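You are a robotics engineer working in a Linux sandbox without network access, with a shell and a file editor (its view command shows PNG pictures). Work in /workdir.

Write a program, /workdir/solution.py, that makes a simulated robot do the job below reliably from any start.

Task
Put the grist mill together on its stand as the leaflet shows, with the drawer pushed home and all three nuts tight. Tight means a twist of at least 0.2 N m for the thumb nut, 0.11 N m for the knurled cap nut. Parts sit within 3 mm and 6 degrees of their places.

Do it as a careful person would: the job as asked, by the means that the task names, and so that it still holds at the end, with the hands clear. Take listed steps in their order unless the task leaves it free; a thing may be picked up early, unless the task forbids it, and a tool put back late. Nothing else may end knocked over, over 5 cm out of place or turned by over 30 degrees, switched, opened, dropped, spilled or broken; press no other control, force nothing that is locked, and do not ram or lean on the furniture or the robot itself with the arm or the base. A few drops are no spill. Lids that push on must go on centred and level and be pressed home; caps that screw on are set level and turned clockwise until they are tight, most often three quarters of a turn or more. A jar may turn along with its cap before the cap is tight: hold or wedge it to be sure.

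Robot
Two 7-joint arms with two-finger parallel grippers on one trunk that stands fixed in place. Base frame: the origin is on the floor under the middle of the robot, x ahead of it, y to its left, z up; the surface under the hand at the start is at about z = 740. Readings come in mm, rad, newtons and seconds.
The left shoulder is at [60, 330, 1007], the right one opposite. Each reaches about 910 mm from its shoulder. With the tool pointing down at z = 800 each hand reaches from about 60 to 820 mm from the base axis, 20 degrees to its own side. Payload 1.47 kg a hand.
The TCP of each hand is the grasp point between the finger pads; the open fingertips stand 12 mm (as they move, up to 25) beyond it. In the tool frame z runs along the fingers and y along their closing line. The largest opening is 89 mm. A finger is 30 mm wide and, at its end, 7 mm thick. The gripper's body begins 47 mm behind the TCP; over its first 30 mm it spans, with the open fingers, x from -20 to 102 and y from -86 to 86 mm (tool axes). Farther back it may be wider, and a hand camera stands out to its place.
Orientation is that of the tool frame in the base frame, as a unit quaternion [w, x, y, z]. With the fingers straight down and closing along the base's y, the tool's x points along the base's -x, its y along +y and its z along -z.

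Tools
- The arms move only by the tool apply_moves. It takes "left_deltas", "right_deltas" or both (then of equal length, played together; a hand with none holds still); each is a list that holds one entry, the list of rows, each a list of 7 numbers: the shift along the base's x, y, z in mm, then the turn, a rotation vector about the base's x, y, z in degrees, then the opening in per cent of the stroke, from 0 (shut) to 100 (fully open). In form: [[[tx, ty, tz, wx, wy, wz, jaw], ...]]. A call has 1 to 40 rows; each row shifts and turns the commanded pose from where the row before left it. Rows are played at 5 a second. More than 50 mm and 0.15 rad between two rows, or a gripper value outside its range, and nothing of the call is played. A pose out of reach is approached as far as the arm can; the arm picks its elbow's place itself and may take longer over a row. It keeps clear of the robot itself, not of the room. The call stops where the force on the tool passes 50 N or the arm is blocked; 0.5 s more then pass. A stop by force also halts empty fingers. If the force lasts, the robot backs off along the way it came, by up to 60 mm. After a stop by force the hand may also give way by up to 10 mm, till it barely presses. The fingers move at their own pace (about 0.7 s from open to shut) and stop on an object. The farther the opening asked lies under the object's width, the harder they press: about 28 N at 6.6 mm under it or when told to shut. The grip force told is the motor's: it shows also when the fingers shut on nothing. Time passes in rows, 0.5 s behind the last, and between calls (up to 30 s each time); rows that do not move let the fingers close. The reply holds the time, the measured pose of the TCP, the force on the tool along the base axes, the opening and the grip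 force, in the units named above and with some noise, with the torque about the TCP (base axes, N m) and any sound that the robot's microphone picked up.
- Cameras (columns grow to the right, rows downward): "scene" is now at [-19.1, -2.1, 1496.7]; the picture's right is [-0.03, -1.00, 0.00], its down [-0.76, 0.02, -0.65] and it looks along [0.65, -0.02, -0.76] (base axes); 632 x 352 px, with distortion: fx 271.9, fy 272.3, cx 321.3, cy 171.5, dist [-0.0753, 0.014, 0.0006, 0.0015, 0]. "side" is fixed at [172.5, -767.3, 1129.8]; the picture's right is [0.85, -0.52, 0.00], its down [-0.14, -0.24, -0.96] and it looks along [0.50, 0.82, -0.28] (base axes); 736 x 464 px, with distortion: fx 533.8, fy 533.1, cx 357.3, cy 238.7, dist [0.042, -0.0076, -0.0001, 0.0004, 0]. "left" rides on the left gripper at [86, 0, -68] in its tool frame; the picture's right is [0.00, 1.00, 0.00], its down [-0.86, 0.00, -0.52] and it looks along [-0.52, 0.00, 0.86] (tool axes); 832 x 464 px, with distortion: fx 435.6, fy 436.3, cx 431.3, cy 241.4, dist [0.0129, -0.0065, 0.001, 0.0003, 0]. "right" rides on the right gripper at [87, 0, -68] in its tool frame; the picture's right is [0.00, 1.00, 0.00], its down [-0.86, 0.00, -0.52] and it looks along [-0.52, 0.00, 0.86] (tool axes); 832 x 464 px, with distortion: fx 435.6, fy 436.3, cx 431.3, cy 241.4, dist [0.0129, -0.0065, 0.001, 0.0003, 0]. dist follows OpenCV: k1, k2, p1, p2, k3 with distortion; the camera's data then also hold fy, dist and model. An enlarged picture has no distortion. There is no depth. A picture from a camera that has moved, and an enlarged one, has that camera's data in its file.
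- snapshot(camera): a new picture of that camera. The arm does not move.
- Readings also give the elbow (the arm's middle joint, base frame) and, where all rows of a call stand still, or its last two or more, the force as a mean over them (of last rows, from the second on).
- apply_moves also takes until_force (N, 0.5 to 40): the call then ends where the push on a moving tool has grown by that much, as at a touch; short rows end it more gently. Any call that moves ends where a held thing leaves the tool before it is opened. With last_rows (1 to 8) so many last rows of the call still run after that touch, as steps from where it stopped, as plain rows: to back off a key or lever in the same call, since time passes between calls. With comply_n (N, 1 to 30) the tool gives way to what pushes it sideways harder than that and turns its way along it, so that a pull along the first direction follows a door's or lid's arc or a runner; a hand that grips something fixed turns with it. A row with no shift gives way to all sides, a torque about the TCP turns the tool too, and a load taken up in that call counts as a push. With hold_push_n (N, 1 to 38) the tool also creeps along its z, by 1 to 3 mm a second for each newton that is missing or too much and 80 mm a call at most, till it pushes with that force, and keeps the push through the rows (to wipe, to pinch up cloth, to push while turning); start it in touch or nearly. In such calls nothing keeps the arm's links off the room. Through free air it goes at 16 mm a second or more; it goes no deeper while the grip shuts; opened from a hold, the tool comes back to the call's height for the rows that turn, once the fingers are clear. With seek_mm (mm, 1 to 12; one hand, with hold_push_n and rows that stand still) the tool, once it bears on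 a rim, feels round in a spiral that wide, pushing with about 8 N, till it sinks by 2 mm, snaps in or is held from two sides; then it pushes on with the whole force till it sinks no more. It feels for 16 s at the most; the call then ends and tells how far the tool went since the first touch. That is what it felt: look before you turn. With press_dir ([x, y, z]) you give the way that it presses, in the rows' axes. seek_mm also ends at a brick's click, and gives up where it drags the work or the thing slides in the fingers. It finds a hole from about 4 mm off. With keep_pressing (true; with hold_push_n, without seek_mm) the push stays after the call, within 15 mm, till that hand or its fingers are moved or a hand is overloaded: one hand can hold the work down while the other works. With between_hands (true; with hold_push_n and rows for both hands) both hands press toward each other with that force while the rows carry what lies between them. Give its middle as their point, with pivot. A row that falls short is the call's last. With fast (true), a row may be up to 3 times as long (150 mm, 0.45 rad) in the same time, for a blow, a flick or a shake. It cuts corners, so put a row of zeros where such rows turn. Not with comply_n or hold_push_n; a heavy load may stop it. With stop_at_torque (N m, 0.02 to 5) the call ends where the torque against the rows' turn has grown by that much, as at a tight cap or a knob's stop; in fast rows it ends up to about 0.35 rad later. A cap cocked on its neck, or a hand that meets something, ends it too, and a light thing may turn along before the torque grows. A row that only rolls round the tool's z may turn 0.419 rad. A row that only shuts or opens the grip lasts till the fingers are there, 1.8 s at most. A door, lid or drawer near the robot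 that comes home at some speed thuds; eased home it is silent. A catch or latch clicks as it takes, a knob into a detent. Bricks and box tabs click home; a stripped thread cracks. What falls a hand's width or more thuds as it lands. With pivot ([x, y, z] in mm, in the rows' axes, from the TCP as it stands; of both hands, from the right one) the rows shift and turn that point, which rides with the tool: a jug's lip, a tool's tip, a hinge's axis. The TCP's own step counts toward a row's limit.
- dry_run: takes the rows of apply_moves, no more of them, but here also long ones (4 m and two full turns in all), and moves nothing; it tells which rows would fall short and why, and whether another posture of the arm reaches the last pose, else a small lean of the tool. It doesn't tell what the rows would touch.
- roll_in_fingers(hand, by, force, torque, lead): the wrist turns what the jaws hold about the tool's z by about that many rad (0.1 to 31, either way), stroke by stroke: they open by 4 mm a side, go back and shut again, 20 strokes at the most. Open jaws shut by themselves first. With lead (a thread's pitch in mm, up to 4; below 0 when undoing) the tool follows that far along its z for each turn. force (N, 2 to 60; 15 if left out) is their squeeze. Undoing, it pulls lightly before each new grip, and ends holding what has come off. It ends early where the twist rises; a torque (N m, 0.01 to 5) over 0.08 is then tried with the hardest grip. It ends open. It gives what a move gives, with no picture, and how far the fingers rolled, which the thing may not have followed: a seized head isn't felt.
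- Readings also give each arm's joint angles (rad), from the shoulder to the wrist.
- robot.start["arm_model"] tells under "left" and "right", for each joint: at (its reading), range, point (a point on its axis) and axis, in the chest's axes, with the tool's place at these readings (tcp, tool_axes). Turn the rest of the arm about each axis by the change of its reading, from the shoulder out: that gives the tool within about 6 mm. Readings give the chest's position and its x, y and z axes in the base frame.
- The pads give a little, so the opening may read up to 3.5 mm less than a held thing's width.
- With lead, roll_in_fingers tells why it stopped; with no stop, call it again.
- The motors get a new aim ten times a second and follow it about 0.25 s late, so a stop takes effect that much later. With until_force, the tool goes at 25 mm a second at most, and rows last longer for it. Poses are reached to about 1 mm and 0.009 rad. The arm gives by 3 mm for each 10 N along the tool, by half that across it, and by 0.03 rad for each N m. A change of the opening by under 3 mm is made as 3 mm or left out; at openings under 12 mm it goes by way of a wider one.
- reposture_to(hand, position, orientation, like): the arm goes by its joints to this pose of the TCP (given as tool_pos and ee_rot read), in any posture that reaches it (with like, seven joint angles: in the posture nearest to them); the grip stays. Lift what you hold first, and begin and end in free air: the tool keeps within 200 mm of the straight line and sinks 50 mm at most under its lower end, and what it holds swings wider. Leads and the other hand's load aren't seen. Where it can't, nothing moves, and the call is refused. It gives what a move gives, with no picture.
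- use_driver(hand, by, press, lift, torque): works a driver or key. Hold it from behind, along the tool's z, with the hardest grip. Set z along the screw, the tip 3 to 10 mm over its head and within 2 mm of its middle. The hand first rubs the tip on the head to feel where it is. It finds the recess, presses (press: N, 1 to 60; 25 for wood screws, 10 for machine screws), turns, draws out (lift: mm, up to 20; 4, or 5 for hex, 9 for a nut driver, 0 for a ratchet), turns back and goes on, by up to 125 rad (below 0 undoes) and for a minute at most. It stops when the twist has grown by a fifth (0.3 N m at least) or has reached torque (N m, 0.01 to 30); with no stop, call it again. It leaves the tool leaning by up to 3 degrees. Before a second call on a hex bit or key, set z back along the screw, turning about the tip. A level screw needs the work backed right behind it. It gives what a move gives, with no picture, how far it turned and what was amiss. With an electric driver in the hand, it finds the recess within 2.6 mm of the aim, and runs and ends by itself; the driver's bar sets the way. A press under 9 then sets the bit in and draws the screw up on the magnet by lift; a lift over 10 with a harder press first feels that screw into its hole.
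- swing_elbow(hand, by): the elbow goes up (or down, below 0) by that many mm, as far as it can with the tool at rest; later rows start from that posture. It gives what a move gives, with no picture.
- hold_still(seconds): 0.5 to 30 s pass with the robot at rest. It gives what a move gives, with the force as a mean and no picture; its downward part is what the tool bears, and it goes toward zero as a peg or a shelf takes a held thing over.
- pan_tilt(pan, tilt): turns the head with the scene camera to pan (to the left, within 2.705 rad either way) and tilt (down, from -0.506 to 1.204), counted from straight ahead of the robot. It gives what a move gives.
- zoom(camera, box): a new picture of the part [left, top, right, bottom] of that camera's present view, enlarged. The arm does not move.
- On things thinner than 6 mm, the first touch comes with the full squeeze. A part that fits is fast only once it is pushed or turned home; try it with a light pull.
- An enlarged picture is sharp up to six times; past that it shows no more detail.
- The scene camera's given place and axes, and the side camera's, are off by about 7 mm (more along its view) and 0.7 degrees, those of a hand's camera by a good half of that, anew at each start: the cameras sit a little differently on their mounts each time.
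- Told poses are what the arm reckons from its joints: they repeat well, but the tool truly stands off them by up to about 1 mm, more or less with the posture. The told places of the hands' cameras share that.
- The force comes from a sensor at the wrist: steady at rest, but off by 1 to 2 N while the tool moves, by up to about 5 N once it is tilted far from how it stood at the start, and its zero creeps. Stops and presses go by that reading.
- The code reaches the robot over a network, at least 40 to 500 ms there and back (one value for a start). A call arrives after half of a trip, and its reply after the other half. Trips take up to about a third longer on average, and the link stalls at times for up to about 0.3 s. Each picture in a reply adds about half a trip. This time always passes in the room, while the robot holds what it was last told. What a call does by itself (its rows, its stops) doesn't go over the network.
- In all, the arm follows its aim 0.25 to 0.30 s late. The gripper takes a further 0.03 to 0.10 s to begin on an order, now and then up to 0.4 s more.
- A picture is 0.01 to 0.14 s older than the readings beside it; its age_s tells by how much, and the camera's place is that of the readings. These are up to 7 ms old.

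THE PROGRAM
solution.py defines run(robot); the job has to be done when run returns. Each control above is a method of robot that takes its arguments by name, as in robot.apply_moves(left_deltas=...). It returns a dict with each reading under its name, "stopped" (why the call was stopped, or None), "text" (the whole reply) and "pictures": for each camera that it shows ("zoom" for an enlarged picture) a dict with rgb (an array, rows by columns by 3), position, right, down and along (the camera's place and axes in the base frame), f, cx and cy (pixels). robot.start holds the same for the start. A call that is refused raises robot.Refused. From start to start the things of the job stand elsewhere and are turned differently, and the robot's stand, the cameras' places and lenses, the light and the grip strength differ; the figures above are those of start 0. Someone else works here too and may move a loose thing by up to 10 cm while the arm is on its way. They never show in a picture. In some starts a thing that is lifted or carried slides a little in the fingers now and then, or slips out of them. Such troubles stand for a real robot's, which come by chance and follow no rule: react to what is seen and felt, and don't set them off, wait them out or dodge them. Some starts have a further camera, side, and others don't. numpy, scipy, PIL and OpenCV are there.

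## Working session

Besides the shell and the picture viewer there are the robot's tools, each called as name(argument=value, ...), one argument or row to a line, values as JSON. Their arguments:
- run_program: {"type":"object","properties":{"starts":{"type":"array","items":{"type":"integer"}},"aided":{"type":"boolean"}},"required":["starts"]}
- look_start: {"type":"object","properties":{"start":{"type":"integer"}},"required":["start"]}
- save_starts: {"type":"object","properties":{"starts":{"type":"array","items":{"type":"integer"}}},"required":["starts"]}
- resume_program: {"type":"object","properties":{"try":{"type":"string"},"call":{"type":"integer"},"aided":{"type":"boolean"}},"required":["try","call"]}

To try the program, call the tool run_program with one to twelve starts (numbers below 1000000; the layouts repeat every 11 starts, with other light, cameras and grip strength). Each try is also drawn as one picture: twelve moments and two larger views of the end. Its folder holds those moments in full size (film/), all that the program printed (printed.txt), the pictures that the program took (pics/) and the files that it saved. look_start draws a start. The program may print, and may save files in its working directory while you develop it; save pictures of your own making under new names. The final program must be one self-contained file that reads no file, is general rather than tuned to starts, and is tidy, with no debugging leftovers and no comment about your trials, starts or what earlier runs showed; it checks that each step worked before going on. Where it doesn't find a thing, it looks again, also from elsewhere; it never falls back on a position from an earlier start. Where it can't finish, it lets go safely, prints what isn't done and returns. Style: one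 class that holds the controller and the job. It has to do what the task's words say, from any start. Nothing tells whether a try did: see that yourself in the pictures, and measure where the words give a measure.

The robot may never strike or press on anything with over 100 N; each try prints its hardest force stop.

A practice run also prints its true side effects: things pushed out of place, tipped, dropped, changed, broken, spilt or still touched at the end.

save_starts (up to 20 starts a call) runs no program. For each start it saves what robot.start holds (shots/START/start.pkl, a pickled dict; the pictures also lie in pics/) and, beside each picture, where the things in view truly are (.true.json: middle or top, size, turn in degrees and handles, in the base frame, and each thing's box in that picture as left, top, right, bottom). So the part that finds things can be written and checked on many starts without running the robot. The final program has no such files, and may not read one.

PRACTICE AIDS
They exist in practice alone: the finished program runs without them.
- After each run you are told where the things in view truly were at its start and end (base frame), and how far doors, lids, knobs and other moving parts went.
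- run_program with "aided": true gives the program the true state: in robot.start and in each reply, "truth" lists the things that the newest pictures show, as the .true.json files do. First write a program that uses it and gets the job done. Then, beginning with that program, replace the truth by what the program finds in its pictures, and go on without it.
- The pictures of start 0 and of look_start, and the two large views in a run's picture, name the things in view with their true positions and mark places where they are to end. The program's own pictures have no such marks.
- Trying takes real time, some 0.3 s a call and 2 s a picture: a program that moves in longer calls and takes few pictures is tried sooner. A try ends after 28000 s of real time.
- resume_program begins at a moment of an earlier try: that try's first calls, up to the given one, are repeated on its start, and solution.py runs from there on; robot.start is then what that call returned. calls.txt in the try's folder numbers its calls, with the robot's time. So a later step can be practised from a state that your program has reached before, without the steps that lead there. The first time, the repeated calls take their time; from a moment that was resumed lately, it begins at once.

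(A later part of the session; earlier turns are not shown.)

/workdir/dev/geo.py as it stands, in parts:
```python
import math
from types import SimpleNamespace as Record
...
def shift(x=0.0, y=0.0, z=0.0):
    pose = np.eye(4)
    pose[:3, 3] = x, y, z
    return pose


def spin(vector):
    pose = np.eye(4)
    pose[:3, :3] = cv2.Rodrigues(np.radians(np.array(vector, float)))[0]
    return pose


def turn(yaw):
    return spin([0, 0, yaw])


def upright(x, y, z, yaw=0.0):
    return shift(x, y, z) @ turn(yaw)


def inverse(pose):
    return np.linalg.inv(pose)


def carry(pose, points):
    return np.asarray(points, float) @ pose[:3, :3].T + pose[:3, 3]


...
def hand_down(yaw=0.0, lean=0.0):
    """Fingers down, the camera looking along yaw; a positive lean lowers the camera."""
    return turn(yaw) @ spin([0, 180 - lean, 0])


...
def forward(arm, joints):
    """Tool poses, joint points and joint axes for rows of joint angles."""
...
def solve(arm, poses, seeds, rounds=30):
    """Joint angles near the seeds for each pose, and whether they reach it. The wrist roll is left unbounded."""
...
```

View /workdir/v/a.png

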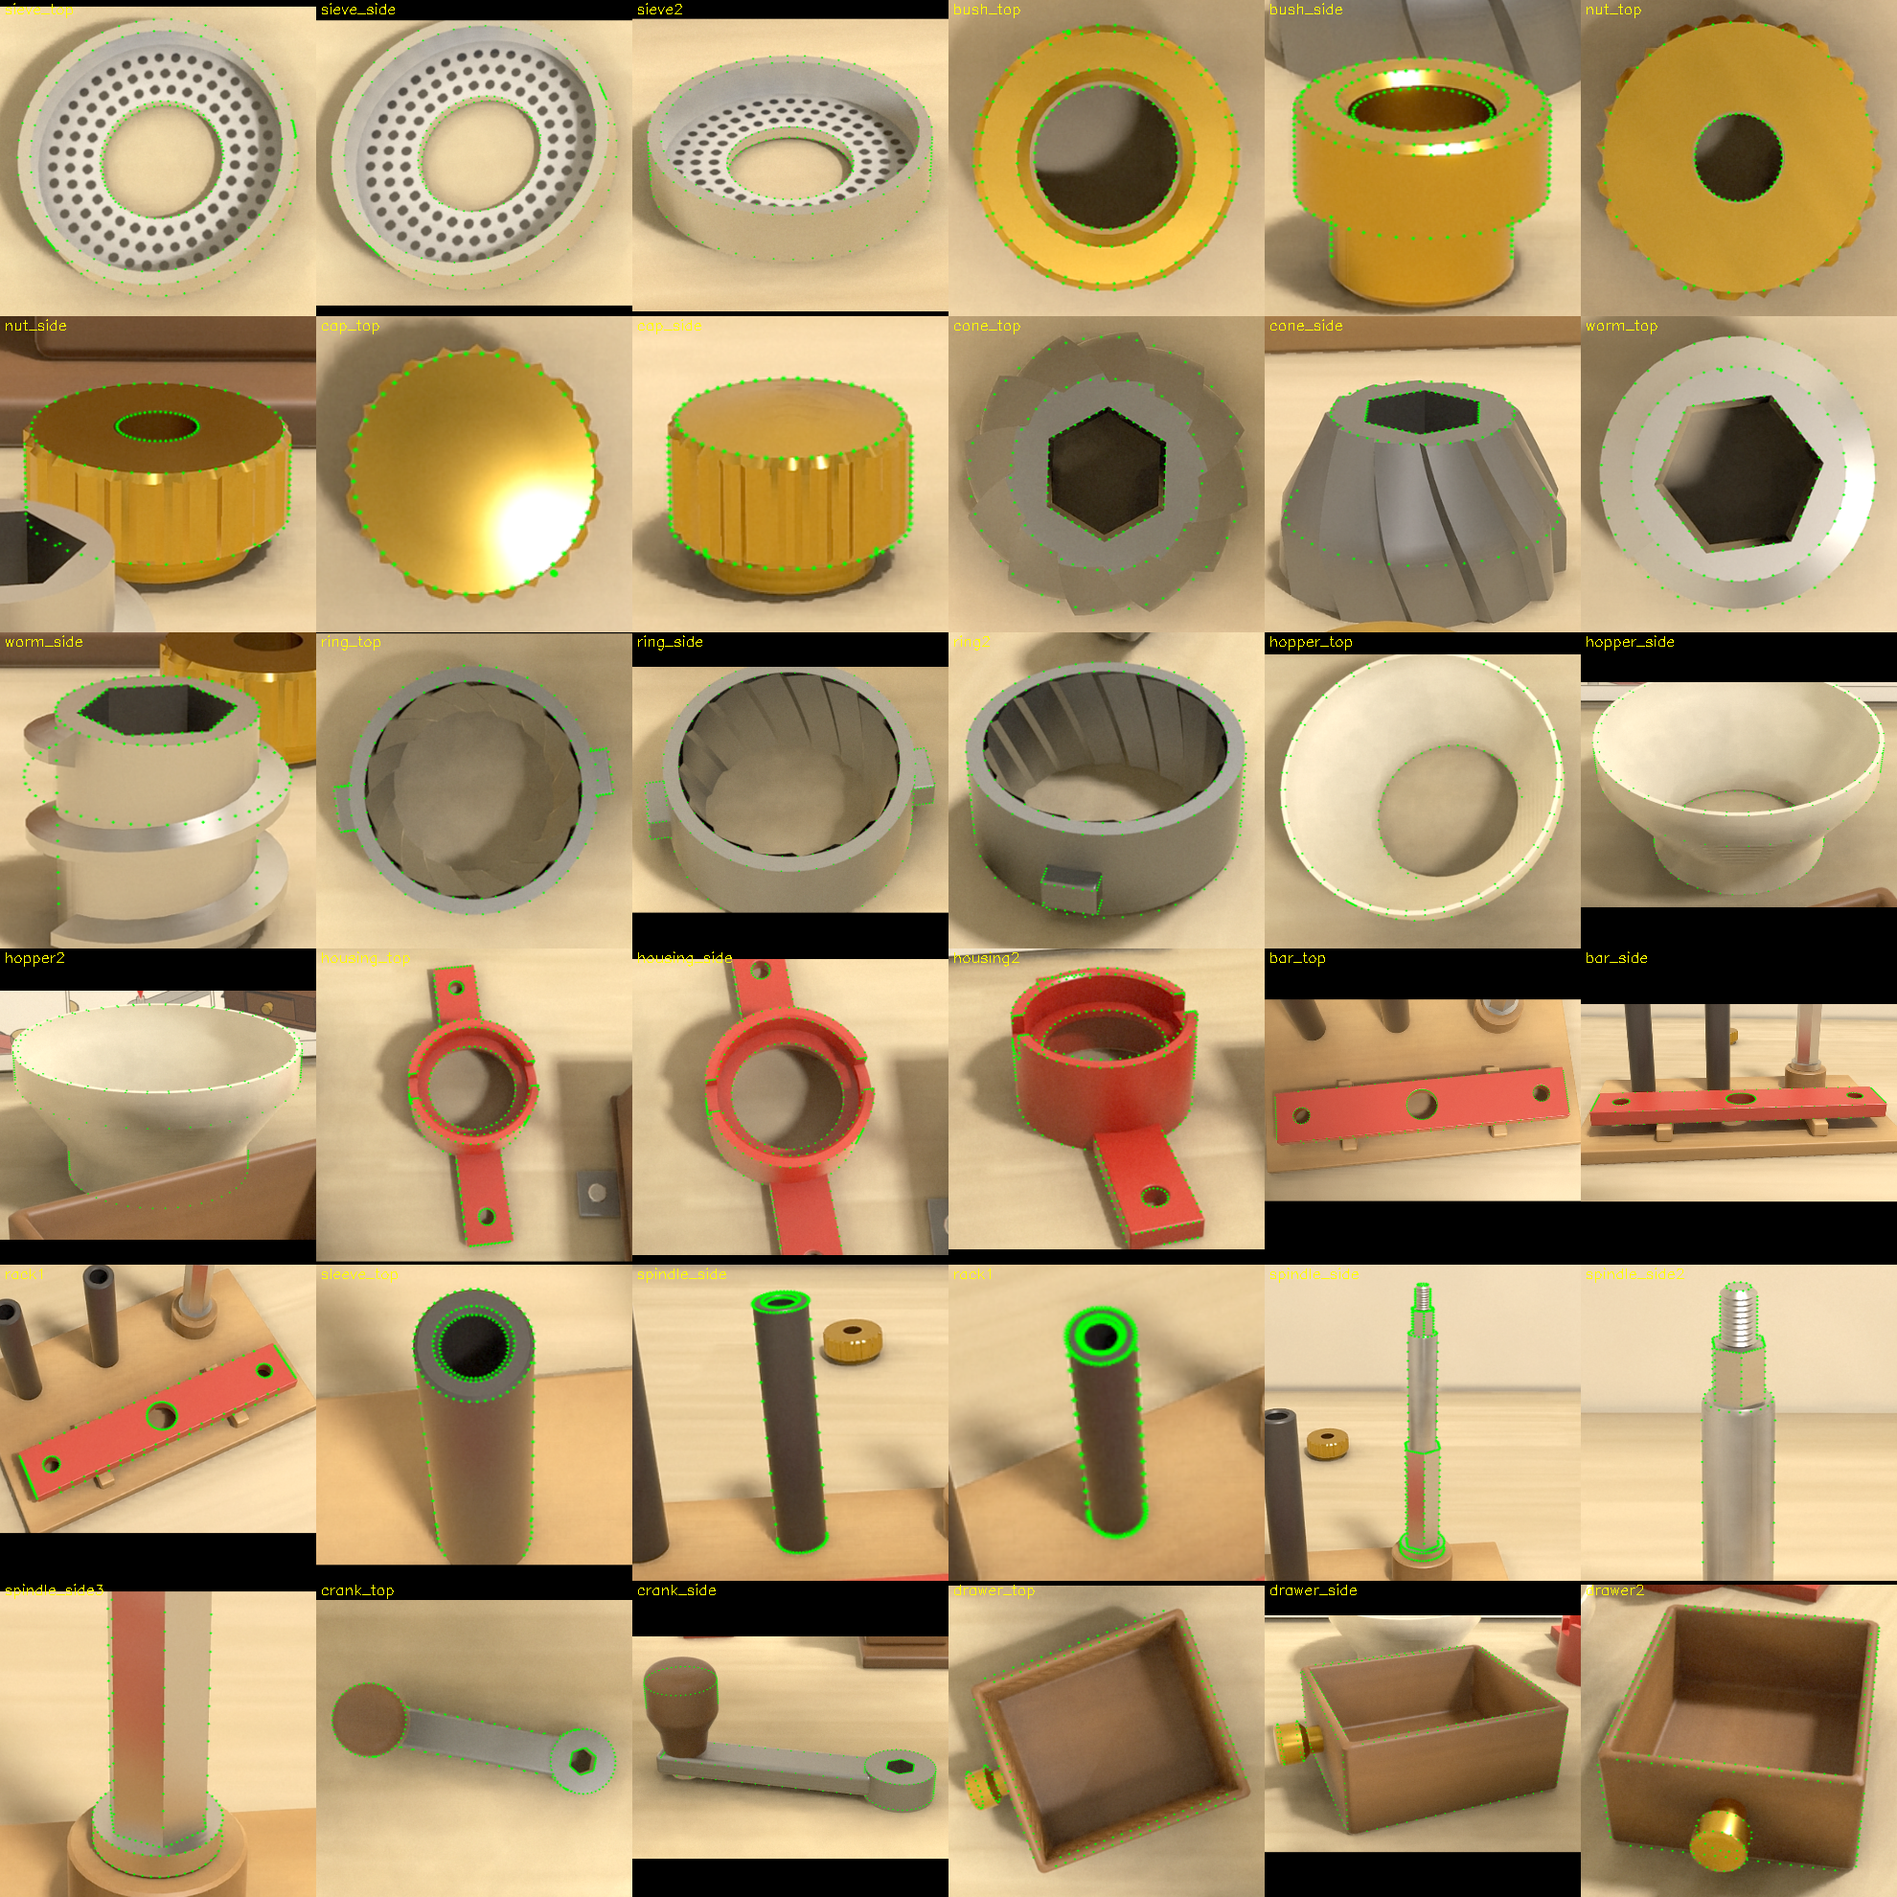

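```bash
cd /workdir; mkdir -p src; cp dev/geo.py src/a_geo.py
cat > src/b_solids.py <<'E'


# ---------------------------------------------------------------- solids and outlines

def block(x0, x1, y0, y1, z0, z1):
    return Record(pose=shift((x0 + x1) / 2, (y0 + y1) / 2, (z0 + z1) / 2), radii=None,
                  half=np.abs([x1 - x0, y1 - y0, z1 - z0]) / 2)


def tube(z0, z1, outer, inner=0.0, x=0.0, y=0.0):
    """An upright tube; outer and inner are radii, or pairs of radii (foot, top)."""
    radii = np.array([np.broadcast_to(outer, 2), np.broadcast_to(inner, 2)], float)
    return Record(pose=shift(x, y, (z0 + z1) / 2), radii=radii,
                  half=np.array([radii.max(), radii.max(), (z1 - z0) / 2]))


def moved(pose, solids):
    return [Record(pose=pose @ s.pose, radii=s.radii, half=s.half) for s in solids]


def distance(solids, points):
    """Signed distance from each point to the nearest solid."""
    nearest = np.full(points.shape[:-1], 1e3)
    for solid in solids:
        x, y, z = np.moveaxis((points - solid.pose[:3, 3]) @ solid.pose[:3, :3], -1, 0)
        if solid.radii is None:
            excess = [np.abs(x) - solid.half[0], np.abs(y) - solid.half[1]]
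        else:
            radius, share = np.hypot(x, y), np.clip(z / solid.half[2] / 2 + 0.5, 0, 1)
            outer, inner = (low + (high - low) * share for low, high in solid.radii)
            excess = [np.maximum(radius - outer, np.where(inner > 0, inner - radius, -1e3))]
        nearest = np.minimum(nearest, np.maximum.reduce(excess + [np.abs(z) - solid.half[2]]))
    return nearest


def skin(solids, spacing):
    """Points all over the solids' surfaces."""
    points = []
    for solid in solids:
        ticks = [np.linspace(-half, half, math.ceil(2 * half / spacing) + 1) for half in solid.half]
        if solid.radii is None:
            grid = np.stack(np.meshgrid(*ticks), -1).reshape(-1, 3)
            local = grid[(np.abs(grid) > solid.half - 1e-6).any(1)]
        else:
            local = np.vstack([circle(radius, z, count=max(12, 3 * len(ticks[0])))[:, :3]
                               for radius, z in zip(np.linspace(*solid.radii[0], len(ticks[2])), ticks[2])])
        points.append(carry(solid.pose, local))
    return np.vstack(points)


def circle(radius, z, x=0.0, y=0.0, count=36, arc=(0, 360)):
    """Edge samples, each a point and its tangent."""
    angle = np.radians(arc[0] + (np.arange(count) + 0.5) * (arc[1] - arc[0]) / count)
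    cos, sin, zero = np.cos(angle), np.sin(angle), 0 * angle
    return np.stack([x + radius * cos, y + radius * sin, z + zero, -sin, cos, zero], 1)


def lines(corners, count=12, closed=False):
    corners = np.array(corners, float)
    ends = np.roll(corners, -1, 0) if closed else corners[1:]
    share = np.linspace(0.1, 0.9, count)[:, None]
    return np.vstack([np.hstack([a + share * (b - a), np.tile((b - a) / np.linalg.norm(b - a), (count, 1))])
                      for a, b in zip(corners, ends)])


def oblong(x0, x1, y0, y1, z, count=16):
    return lines([(x0, y0, z), (x1, y0, z), (x1, y1, z), (x0, y1, z)], count, True)


def hexagon(flats, z, phase=0.0):
    angle = np.radians(phase + 60 * np.arange(6))
    radius = flats / math.sqrt(3)
    return np.stack([radius * np.cos(angle), radius * np.sin(angle), z + 0 * angle], 1)


def hex_prism(flats, z0, z1):
    return np.vstack([lines(ends, 10) for ends in zip(hexagon(flats, z0), hexagon(flats, z1))]
                     + [lines(hexagon(flats, z1), 3, True)])


def shape(solids, edges, rods=(), **traits):
    """A model: solids to hide and to touch, edge samples, and rods (radius, z0, z1, x, y) that show silhouettes."""
    return Record(solids=list(solids), edges=np.vstack(edges), rods=[(*rod, 0, 0)[:5] for rod in rods], **traits)


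def outline(model, eye):
    """The model's edge samples and the silhouettes of its rods, for an eye given in the model's frame."""
    samples = [model.edges]
    for radius, z0, z1, x, y in model.rods:
        bearing = math.atan2(eye[1] - y, eye[0] - x)
        spread = math.acos(radius / max(radius, math.hypot(eye[0] - x, eye[1] - y)))
        for angle in (bearing - spread, bearing + spread) if spread else ():
            foot = x + radius * math.cos(angle), y + radius * math.sin(angle)
            samples.append(lines([(*foot, z0), (*foot, z1)], int(5 + (z1 - z0) / 5)))
    return np.vstack(samples)
E
cat > src/c_models.py <<'E'


# ---------------------------------------------------------------- the parts, each with its origin under its axis

def grips(width, floor, height, yaws=(0,), places=((0, 0),)):
    """Ways to pinch a part: the fingertips stay above floor and bear on it at about the given height."""
    return [Record(width=width, floor=floor, point=(x, y, height), yaw=yaw) for x, y in places for yaw in yaws]


BOTH = (1, -1)
STUD = 66.0
HEX_YAWS = (0, 15, 30, 45)
ALL_YAWS = range(0, 180, 15)

STAND = shape(
    [block(-54, 54, -82, 82, -8, 0), block(-68, 54, -81, 81, -58, -50), tube(0, 8, 12, 8.2)]
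    + [block(-52, 52, s * 43.4, s * 79.5, -50, -8) for s in BOTH] + [tube(0, 112, 4, 0, 0, s * STUD) for s in BOTH],
    [oblong(-54, 54, -82, 82, 0, 24), circle(11.4, 8), circle(9.1, 8)]
    + [circle(5.35, 0, 19.5 * x, 19.5 * y, 14) for x, y in ((1, 0), (-1, 0), (0, 1), (0, -1))]
    + [circle(2.9, 113, 0, s * STUD, 10) for s in BOTH],
    [(3.95, 3, 99, 0, s * STUD) for s in BOTH], colour="brown", period=360)

DRAWER = shape(
    [block(-47.5, 47.5, s * 39.3, s * 42.2, 0, 39.6) for s in BOTH]
    + [block(s * 44.5, s * 47.5, -42, 42, 0, 39.6) for s in BOTH] + [block(-47, 47, -42, 42, 0, 3)]
    + moved(shift(-47.5, 0, 22) @ spin([0, -90, 0]), [tube(0, 19.5, 8.9)]),
    [oblong(-47.5, 47.5, -42.2, 42.2, 39.6), oblong(-44.3, 44.5, -39.3, 39.3, 39.6), oblong(-47.5, 47.5, -42.2, 42.2, 0),
     lines([(-56.6, 8.9, 22), (-65, 8.9, 22), (-65, -8.9, 22), (-56.6, -8.9, 22)], 6)],
    colour="brown", period=360, grips=grips(3, 20, 30, (0, 180), [(-25, 40.7), (-25, -40.7)]))

SIEVE = shape(
    [tube(0, 10.5, 28, 25.5), tube(0, 2.6, 28, 12.65)],
    [circle(28, 10.5), circle(25.5, 10.5), circle(12.65, 2.6), circle(12.65, 0), circle(28, 0)], [(28, 0, 10.5)],
    colour="grey", period=0, grips=grips(56, 1.3, 6))

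BUSH = shape(
    [tube(8, 15.3, 10.95, 6.2), tube(0, 8, 7.85, 6.2), tube(14.8, 16, 10.35, (6.2, 7.3))],
    [circle(10.95, 15.3), circle(7.3, 16), circle(6.1, 14.8), circle(10.95, 8), circle(7.85, 0.5)],
    [(10.95, 8, 15), (7.85, 1, 8)], colour="brass", period=0, grips=grips(21.9, 9.3, 12.3))

SPINDLE = shape(
    [tube(0, 15, 6), tube(15, 19, 10), tube(19, 67, 7.2), tube(67, 117, 6), tube(117, 126.4, 4.1), tube(126.4, 136, 3)],
    [circle(10, 19), circle(10, 15), circle(5.7, 116.6, count=18), circle(2, 136, count=8),
     hex_prism(14, 19, 67), hex_prism(8, 117, 126.4)], [(6, 1, 15), (6, 67, 116), (3, 127, 135)],
    colour="grey", period=60, grips=grips(12, 70, 88, HEX_YAWS))

CONE = shape(
    [tube(0, 7, 18.6, 7), tube(7, 22, (18.6, 11.8), 7)],
    [lines(hexagon(14.45, 22), 10, True), circle(11.8, 22), circle(18.8, 6), circle(18.8, 0)], [(18.9, 0, 6)],
    colour="grey", period=60, grips=grips(37.6, 1.0, 4, HEX_YAWS))

WORM = shape(
    [tube(0, 24, 10.5, 7), tube(1, 16, 13.5, 7)],
    [lines(hexagon(14.45, 23.8), 10, True), circle(10.5, 23.8), circle(13.9, 16.5)],
    colour="grey", period=60, grips=grips(27.8, 2, 12, HEX_YAWS))

HOUSING = shape(
    [tube(0, 35.9, 33.3, 28.7), tube(19, 23, 33, 22.9)] + [block(s * 31, s * 79.6, -12, 12, 0, 7) for s in BOTH],
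    [circle(radius, 35.9, count=22, arc=(start + 13, start + 167)) for radius in (33.3, 28.7) for start in (90, 270)]
    + [circle(22.9, 23), circle(33.3, 0)] + [circle(4.2, 7, s * STUD, 0, 16) for s in BOTH]
    + [lines([(s * 33, 12, z), (s * 79.6, 12, z), (s * 79.6, -12, z), (s * 33, -12, z)]) for s in BOTH for z in (0, 7)],
    [(33.3, 8, 26)], colour="red", period=180, grips=grips(66.6, 9, 20, ALL_YAWS))

RING = shape(
    [tube(0, 22, 28.45, (19, 24.9))] + [block(-5.4, 5.4, s * 27, s * 33, 5.9, 12.2) for s in BOTH],
    [circle(28.45, 22), circle(24.9, 22), circle(28.45, 0)]
    + [lines([(-5.4, s * 28, z), (-5.4, s * 33, z), (5.4, s * 33, z), (5.4, s * 28, z)], 6)
       for s in BOTH for z in (5.9, 12.2)],
    [(28.45, 0, 22)], colour="grey", period=180, grips=grips(56.9, 13.3, 17.5, ALL_YAWS))

HOPPER = shape(
    [tube(0, 10, 32, 29.15), tube(10, 36, (32, 49), (29.15, 47.4)), tube(36, 47, 49, 47.4)],
    [circle(49, 47, count=48), circle(47.4, 47, count=48), circle(32, 0), circle(29.15, 0), circle(49, 36)],
    [(49, 36, 47), (32, 0, 10)], colour="cream", period=0, grips=grips(4, 38, 42.5, (0, 180), [(0, 47)]))

SLEEVE = shape(
    [tube(0, 83.6, 8, 4.5)], [circle(8, 83.1, count=24), circle(4.5, 82.6, count=24), circle(8, 0, count=24)],
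    [(8, 0, 83)], colour="black", period=0, grips=grips(16, 62, 73))

BAR = shape(
    [block(-80, 80, -14, 14, 0, 7.7)],
    [oblong(-79.9, 79.9, -13.9, 13.9, z) for z in (0, 7.7)] + [circle(8.4, 7.7, count=24)]
    + [circle(4.5, 7.7, s * STUD, 0, 16) for s in BOTH],
    colour="red", period=180, grips=grips(28, 0.5, 4))

NUT = shape(
    [tube(4, 13, 13, 4.1), tube(0, 4, 9.9, 4.1)],
    [circle(12.8, 13), circle(4.1, 13, count=24), circle(13.3, 3.9), circle(9.9, 0)], [(13.35, 4, 12), (9.9, 0, 4)],
    colour="brass", period=0, grips=grips(26.6, 3, 8))

CRANK = shape(
    [tube(0, 9, 11, 4), block(8, 76.6, -7, 7, 1.5, 7), tube(7, 23, (7, 10), 0, 70), tube(23, 37, 11.3, 0, 70)],
    [circle(11, 9), circle(11, 0), lines(hexagon(8.3, 9, 30), 6, True), circle(11.35, 32.1, 70)]
    + [lines([(9, 7, z), (76.6, 7, z), (76.6, -7, z), (9, -7, z)], 14) for z in (1.5, 7)],
    [(11, 0, 9), (11.35, 23, 32, 70, 0)], colour="grey", period=360, grips=grips(14, 1.0, 4.2, (0, 180), [(31, 0)]))

CAP = shape(
    [tube(3.6, 13.7, 10.6), tube(0, 3.6, 7.85)],
    [circle(10.4, 13.7), circle(11, 3.6), circle(7.85, 0)], [(11, 3.6, 12.7), (7.85, 0, 3.6)],
    colour="brass", period=0, grips=grips(22, 3, 8))

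TABLE = 740.0
STAND_HEIGHT = 58.0

# The room as it lies round the stand: the side wall, the leaning leaflet and the next bench's things.
WALL = 560.0
FURNITURE = ([block(135 + 12 * step, 330, 95, WALL, -58, -28 + 30 * step) for step in range(7)]
             + [block(-170, 150, -900, -487, -58, 0), block(150, 400, -900, -590, -58, 170),
                block(400, 450, -900, WALL, -58, 190)])
RACK = [block(-90, 90, -28, 83, 0, 8), tube(8, 23, 14, 0, 50, 56)] + [block(x - 3, x + 3, -19, 19, 8, 16) for x in (-40, 40)]


def step(name, kind, seat, free, snug):
    """A part's seat on the stand, and how far above it the part comes free and begins to fit snugly."""
    return Record(name=name, kind=kind, seat=seat, free=free, snug=snug)


LEAFLET = [
    step("drawer", DRAWER, upright(-4.5, 0, -50), 0, 0),
    step("sieve ring", SIEVE, upright(0, 0, 0), 8, 8),
    step("lower bush", BUSH, upright(0, 0, 0), 11, 8),
    step("spindle", SPINDLE, upright(0, 0, 1), 15, 15),
    step("cone burr", CONE, upright(0, 0, 20), 117, 48),
    step("feed worm", WORM, upright(0, 0, 42), 95, 26),
    step("burr housing", HOUSING, upright(0, 0, 0, 90), 137, 113),
    step("ring burr", RING, upright(0, 0, 24, 90), 113, 12),
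    step("hopper", HOPPER, upright(0, 0, 36), 101, 10),
    step("left sleeve", SLEEVE, upright(0, STUD, 7), 106, 106),
    step("right sleeve", SLEEVE, upright(0, -STUD, 7), 106, 106),
    step("bridge bar", BAR, upright(0, 0, 91, 90), 46, 22),
    step("left thumb nut", NUT, upright(0, STUD, 99), 14, 14),
    step("right thumb nut", NUT, upright(0, -STUD, 99), 14, 14),
    step("upper bush", BUSH, upright(0, 0, 91), 46, 27),
    step("crank", CRANK, upright(0, 0, 118, -30), 19, 9.5),
    step("cap nut", CAP, upright(0, 0, 127), 10, 10),
]
E
cat > src/d_vision.py <<'E'


# ---------------------------------------------------------------- fitting models to pictures

def view_of(picture, mount=None):
    """A picture without distortion, with its camera's pose as told and as corrected by the mount."""
    told = shift(*picture["position"])
    told[:3, :3] = Rotation.from_matrix(np.stack([picture[k] for k in ("right", "down", "along")], 1)).as_matrix()
    lens = np.array([[picture["f"], 0, picture["cx"]], [0, picture.get("fy", picture["f"]), picture["cy"]], [0, 0, 1]])
    rgb = np.ascontiguousarray(picture["rgb"])
    if "dist" in picture:
        rgb = cv2.undistort(rgb, lens, np.array(picture["dist"], float))
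    image = np.log(cv2.GaussianBlur(rgb.astype(np.float32), (0, 0), 0.9) + 25)
    return Record(rgb=rgb, image=image, lens=lens, told=told, camera=told if mount is None else told @ mount,
                  screens=[], slopes={})


def project(view, points, camera=None):
    local = carry(inverse(view.camera if camera is None else camera), points) @ view.lens.T
    return local[..., :2] / np.maximum(local[..., 2:], 1.0)


def magnification(view, point):
    """Pixels per mm at a point."""
    return view.lens[0, 0] / max(30.0, (point - view.camera[:3, 3]) @ view.camera[:3, 2])


def on_plane(view, pixel, point, normal):
    """Where a pixel's ray meets the plane through a point."""
    ray = view.camera[:3, :3] @ np.linalg.solve(view.lens, [*pixel, 1.0])
    return view.camera[:3, 3] + ray * ((point - view.camera[:3, 3]) @ normal) / (ray @ normal)


def sample(image, pixels):
    flat = pixels.reshape(-1, 2).astype(np.float32)
    padded = np.resize(flat, (-(-len(flat) // 1000) * 1000, 2)).reshape(-1, 1000, 2)
    values = cv2.remap(image, padded, None, cv2.INTER_LINEAR, borderMode=cv2.BORDER_REPLICATE)
    return values.reshape(-1, image.shape[2])[:len(flat)].reshape(*pixels.shape[:-1], -1)


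def hidden(solids, points, eye):
    """Which points the solids hide from the eye."""
    rays = eye - points
    length = np.linalg.norm(rays, axis=1, keepdims=True)
    rays, blocked = rays / length, np.zeros(len(points), bool)
    for solid in solids:
        start, heading = (points - solid.pose[:3, 3]) @ solid.pose[:3, :3], rays @ solid.pose[:3, :3] + 1e-9
        crossings = np.stack([(side * solid.half - start) / heading for side in BOTH])
        enter = np.maximum(crossings.min(0).max(1), 0.8)
        leave = np.minimum(crossings.max(0).min(1), length[:, 0] - 30)
        near = np.flatnonzero((leave > enter) & ~blocked)
        steps = enter[near, None] + (leave - enter)[near, None] * np.linspace(0, 1, 24) ** 1.5
        blocked[near] = (distance([solid], points[near, None] + rays[near, None] * steps[..., None]) < -0.25).any(1)
    return blocked


def visible_edges(view, model, pose):
    """Place in the model's frame, pixel and image normal of each edge sample that the view shows."""
    eye = view.camera[:3, 3]
    samples = outline(model, carry(inverse(pose), eye))
    points = carry(pose, samples[:, :3])
    pixels = project(view, points)
    tangent = project(view, carry(pose, samples[:, :3] + 0.1 * samples[:, 3:])) - pixels
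    normals = tangent[:, ::-1] * [1, -1] / (np.linalg.norm(tangent, axis=1, keepdims=True) + 1e-9)
    shown = ((pixels > 6) & (pixels < np.array(view.image.shape[1::-1]) - 7)).all(1)
    shown[shown] = ~hidden(moved(pose, model.solids) + view.screens, points[shown], eye)
    return samples[shown, :3], pixels[shown], normals[shown]


def slopes(view, blur):
    """Each pixel's edge direction as a doubled angle, of length about one on any clear edge."""
    blur = 0.7 * 1.4 ** max(0, round(math.log(blur / 0.7, 1.4)))
    if blur not in view.slopes:
        smooth = cv2.GaussianBlur(view.image, (0, 0), blur)
        gx, gy = (cv2.Sobel(smooth, -1, dx, 1 - dx) * (blur + 0.7) / 4 for dx in (1, 0))
        xx, xy, yy = (gx * gx).sum(2), (gx * gy).sum(2), (gy * gy).sum(2)
        view.slopes[blur] = np.stack([xx - yy, 2 * xy], 2) / (xx + yy + 0.15 ** 2)[..., None]
    return view.slopes[blur]


def doubled(normals):
    return np.stack([normals[:, 0] ** 2 - normals[:, 1] ** 2, 2 * normals[:, 0] * normals[:, 1]], 1)


def search(view, model, poses, reach, normal=(0, 0, 1)):
    """The pose, slid by up to reach (mm) across the normal, whose edges agree best with the picture."""
    best = Record(pose=poses[0], score=-1.0)
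    for pose in poses:
        points, pixels, normals = visible_edges(view, model, pose)
        if len(points) < 12:
            continue
        middle = carry(pose, points.mean(0))
        stride = max(1.0, reach * magnification(view, middle) / 10)
        count = math.ceil(reach * magnification(view, middle) / stride)
        grid = np.stack(np.meshgrid(*[np.arange(-count, count + 1) * stride] * 2), -1).reshape(-1, 2)
        scores = np.einsum("gpk,pk->g", sample(slopes(view, 0.6 * stride), pixels + grid[:, None]), doubled(normals))
        if scores.max() / len(points) > best.score:
            goal = on_plane(view, project(view, middle) + grid[scores.argmax()], middle, np.array(normal))
            best = Record(pose=shift(*(goal - middle)) @ pose, score=scores.max() / len(points))
    return best.pose


def nearest_edges(view, pixels, normals, reach):
    """Offset and weight of the likeliest edge within reach (pixels) of each sample."""
    offsets = np.arange(-math.ceil(reach) - 1, math.ceil(reach) + 1.1, 0.5)
    along = normals[:, ::-1] * [1, -1]
    centres = pixels[:, None] + offsets[:, None] * normals[:, None]
    change = sum(sample(view.image, centres + (step * along + normals)[:, None])
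                 - sample(view.image, centres + (step * along - normals)[:, None]) for step in (-2, 0, 2))
    strength = np.linalg.norm(change, axis=-1) / 3
    before, middle, after = strength[:, :-2], strength[:, 1:-1], strength[:, 2:]
    peaks = np.where((middle >= before) & (middle > after), middle, 0)
    best = (np.sqrt(peaks) * np.exp(-(offsets[1:-1] / reach) ** 2)).argmax(1)
    rows = np.arange(len(pixels))
    a, b, c = before[rows, best], middle[rows, best], after[rows, best]
    found = offsets[1:-1][best] + 0.25 * np.clip((a - c) / np.minimum(a - 2 * b + c, -1e-6), -1, 1)
    return found, np.clip((peaks[rows, best] - 0.03) / 0.09, 0, 1)


def least_squares(residuals, start, weights, scale, prior):
    """Robust Gauss-Newton; prior holds each unknown's spread about zero."""
    values, prior = np.array(start, float), np.maximum(prior, 1e-4)
    for _ in range(4):
        now = residuals(values)
        jacobian = np.stack([(residuals(values + 0.01 * unit) - now) / 0.01 for unit in np.eye(len(values))], 1)
        trust = weights / (1 + (now / scale) ** 2) ** 2
        normal = jacobian.T @ (jacobian * trust[:, None]) + np.diag(prior ** -2.0)
        values -= np.linalg.solve(normal, jacobian.T @ (trust * now) + values * prior ** -2.0)
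    return values


def nudge(values):
    return shift(*values[:3]) @ spin(values[3:])


def misfit(view, match, pose, camera=None):
    """How far (mm) each matched edge sample lies beside its edge."""
    return ((project(view, carry(pose, match.points), camera) - match.pixels) * match.normals).sum(1) / match.scale


def refine(view, model, pose, spread, frame=None, reaches=(1.5, 1.0, 0.6, 0.4)):
    """Lay the model on the picture's edges, moving it about a frame by about the spread (three mm, three degrees).

    Returns the pose, the share of its edges that the picture bears out, and the matched samples.
    """
    frame = pose if frame is None else frame
    inner, values = inverse(frame) @ pose, np.zeros(6)
    for reach in reaches:
        points, pixels, normals = visible_edges(view, model, pose)
        if len(points) < 12:
            return Record(pose=pose, score=0.0, points=points)
        scale = magnification(view, carry(pose, points.mean(0)))
        span = max(2.0, reach * scale)
        offsets, weights = nearest_edges(view, pixels, normals, span)
        match = Record(points=points, pixels=pixels + offsets[:, None] * normals, normals=normals, scale=scale,
                       weights=weights * 20 / len(points) / (0.08 + 0.15 / scale) ** 2)
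        values = least_squares(lambda v: misfit(view, match, frame @ nudge(v) @ inner), values,
                               match.weights, span / scale / 2, spread)
        pose = frame @ nudge(values) @ inner
    match.pose, match.values = pose, values
    match.score = float(np.mean(weights * np.exp(-(misfit(view, match, pose) / (0.25 + 0.7 / scale)) ** 2)))
    return match
E
cat > src/e_plan.py <<'E'


# ---------------------------------------------------------------- the hand's shape and the room it needs

FULL_OPENING = 89.0
CAMERA_IN_TOOL = shift(86.5, 0, -67.5) @ spin([0, -31.25, 0]) @ turn(90)
MARGINS = (0, 2, 4, 7, 11, 16, 24)
MAP_CORNER, MAP_SIZE = np.array([100, -950]), (1100, 1750)
LINK_RADIUS = 55


def fingertip(width):
    """How far the fingertips stand beyond the TCP."""
    return math.sqrt(55 ** 2 - (width / 2 - 8.5) ** 2) - 29.6


def fingers(width):
    tip, half = fingertip(width), width / 2
    return [block(-15, 15, s * half, s * (half + thick), tip - back, tip - front)
            for s in BOTH for thick, front, back in ((7, 0, 10), (13, 10, 40))]


def hand_body(width):
    tip, half = fingertip(width), width / 2
    links = [block(-across, across, s * inner, s * outer, tip - back, tip - front) for s in BOTH
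             for across, inner, outer, front, back in ((15, half + 4, half + 24, 37, 72), (8, half + 20, half + 40, 48, 85),
                                                       (8, 45, half + 50, 58, 105))]
    return links + [block(-23, 30, -52, 52, -80, -47), block(-37, 37, -52, 52, -150, -80), tube(-260, -150, 42),
                    block(-56, -32, -17, 17, -120, -83), block(82, 112, -14, 14, -98, -66),
                    block(36, 62, -7, 7, -128, -102), block(62, 90, -7, 7, -112, -86)]


@functools.lru_cache(maxsize=None)
def hand_points(width):
    """Points on the hand; the fourth column is 0 for those that may come close to what lies under them."""
    return np.vstack([np.insert(skin(fingers(width), 6), 3, 0, 1), np.insert(skin(hand_body(width), 11), 3, 1, 1)])


def grip_pose(grip, lean):
    """The tool in the part's frame, with the middle of the pads' lowest stretch on the grip's point."""
    sin, cos = math.sin(math.radians(abs(lean))), math.cos(math.radians(lean))
    rise = grip.point[2] - grip.floor
    across = min(30, rise / max(sin, 1e-9)) / 2
    on_pad = shift(np.sign(lean) * (15 - across), 0, fingertip(grip.width) - (rise - across * sin) / cos)
    return shift(*grip.point) @ hand_down(grip.yaw, lean) @ inverse(on_pad)


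def terrain(solids):
    """Maps of the height of the solids over the table, widened by each margin and by the arm's links."""
    heights = np.zeros(MAP_SIZE, np.uint8)
    skins = [(skin([solid], 5 if solid.radii is not None else 1e3), solid) for solid in solids]
    for points, solid in sorted(skins, key=lambda pair: pair[0][:, 2].max()):
        top = int(np.clip(points[:, 2].max() - TABLE + 0.3, 0, 255))
        corners = np.round((points[:, :2] - MAP_CORNER)[:, ::-1]).astype(np.int32)
        if solid.radii is not None and solid.radii[1].min() > 20 and solid.pose[2, 2] > 0.99:
            outer, inner = solid.radii[0].max(), solid.radii[1].min()
            centre = np.round((solid.pose[:2, 3] - MAP_CORNER)[::-1]).astype(int)
            cv2.circle(heights, tuple(map(int, centre)), round((outer + inner) / 2), top, round(outer - inner))
        else:
            cv2.fillConvexPoly(heights, cv2.convexHull(corners), top)
    maps = [heights]
    for growth in np.diff(MARGINS):
        maps.append(cv2.dilate(maps[-1], cv2.getStructuringElement(cv2.MORPH_ELLIPSE, (2 * growth + 1,) * 2)))
    return maps + [cv2.dilate(maps[-1], np.ones((2 * (LINK_RADIUS - MARGINS[-1]) + 1,) * 2, np.uint8))]


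def map_cells(points):
    x, y = (np.clip(points[..., k] - MAP_CORNER[k] + 0.5, 0, MAP_SIZE[k] - 1).astype(int) for k in (0, 1))
    return x * MAP_SIZE[1] + y


def hand_clearance(maps, wall, tools, points):
    """For each tool pose, the widest margin that its points keep from the terrain and the wall; -1 if they touch."""
    world = points[:, :3] @ tools[:, :3, :3].transpose(0, 2, 1) + tools[:, None, :3, 3]
    cells, height, beside = map_cells(world), world[..., 2] - TABLE, wall - 8 - world[..., 1].max(1)
    clearance = np.full(len(tools), -1)
    for margin, heights in zip(MARGINS, maps):
        clearance[(height - margin * points[:, 3] > heights.ravel()[cells]).all(1) & (beside > margin)] = margin
    return clearance


def arm_clearance(maps, wall, arm, joints):
    """For each row of joint angles, how far the elbow, forearm and wrist stay from the terrain and the wall."""
    _, points, axes = forward(arm, joints)
    elbow, wrist = points[:, 3], points[:, 5]
    centres = np.stack([point + side * reach * axis for side in BOTH for point, axis, reach in (
        (elbow, axes[:, 3], 55), ((elbow + wrist) / 2, axes[:, 3], 30), (wrist, axes[:, 5], 42))], 1)
    above = centres[..., 2] - TABLE - maps[-1].ravel()[map_cells(centres)]
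    return np.minimum(above, wall - centres[..., 1]).min(1) - LINK_RADIUS


def posture_cost(joints):
    """How near the arm is to being stretched out or to the end of its wrist roll."""
    roll = np.abs(joints[:, 6])
    return 10 * np.maximum(0.8 - joints[:, 3], 0) + 4 * np.maximum(roll - 2.6, 0) + np.where(roll > 2.96, np.inf, 0)


def clearance_cost(clearance):
    return np.where(clearance < 2, np.inf, np.interp(clearance, (2, 4, 7, 11, 16), (9, 4, 1.5, 0.4, 0)))
E
sed -i 's/^import math$/import functools\nimport math/' src/a_geo.py
```

```text
(no output)
```

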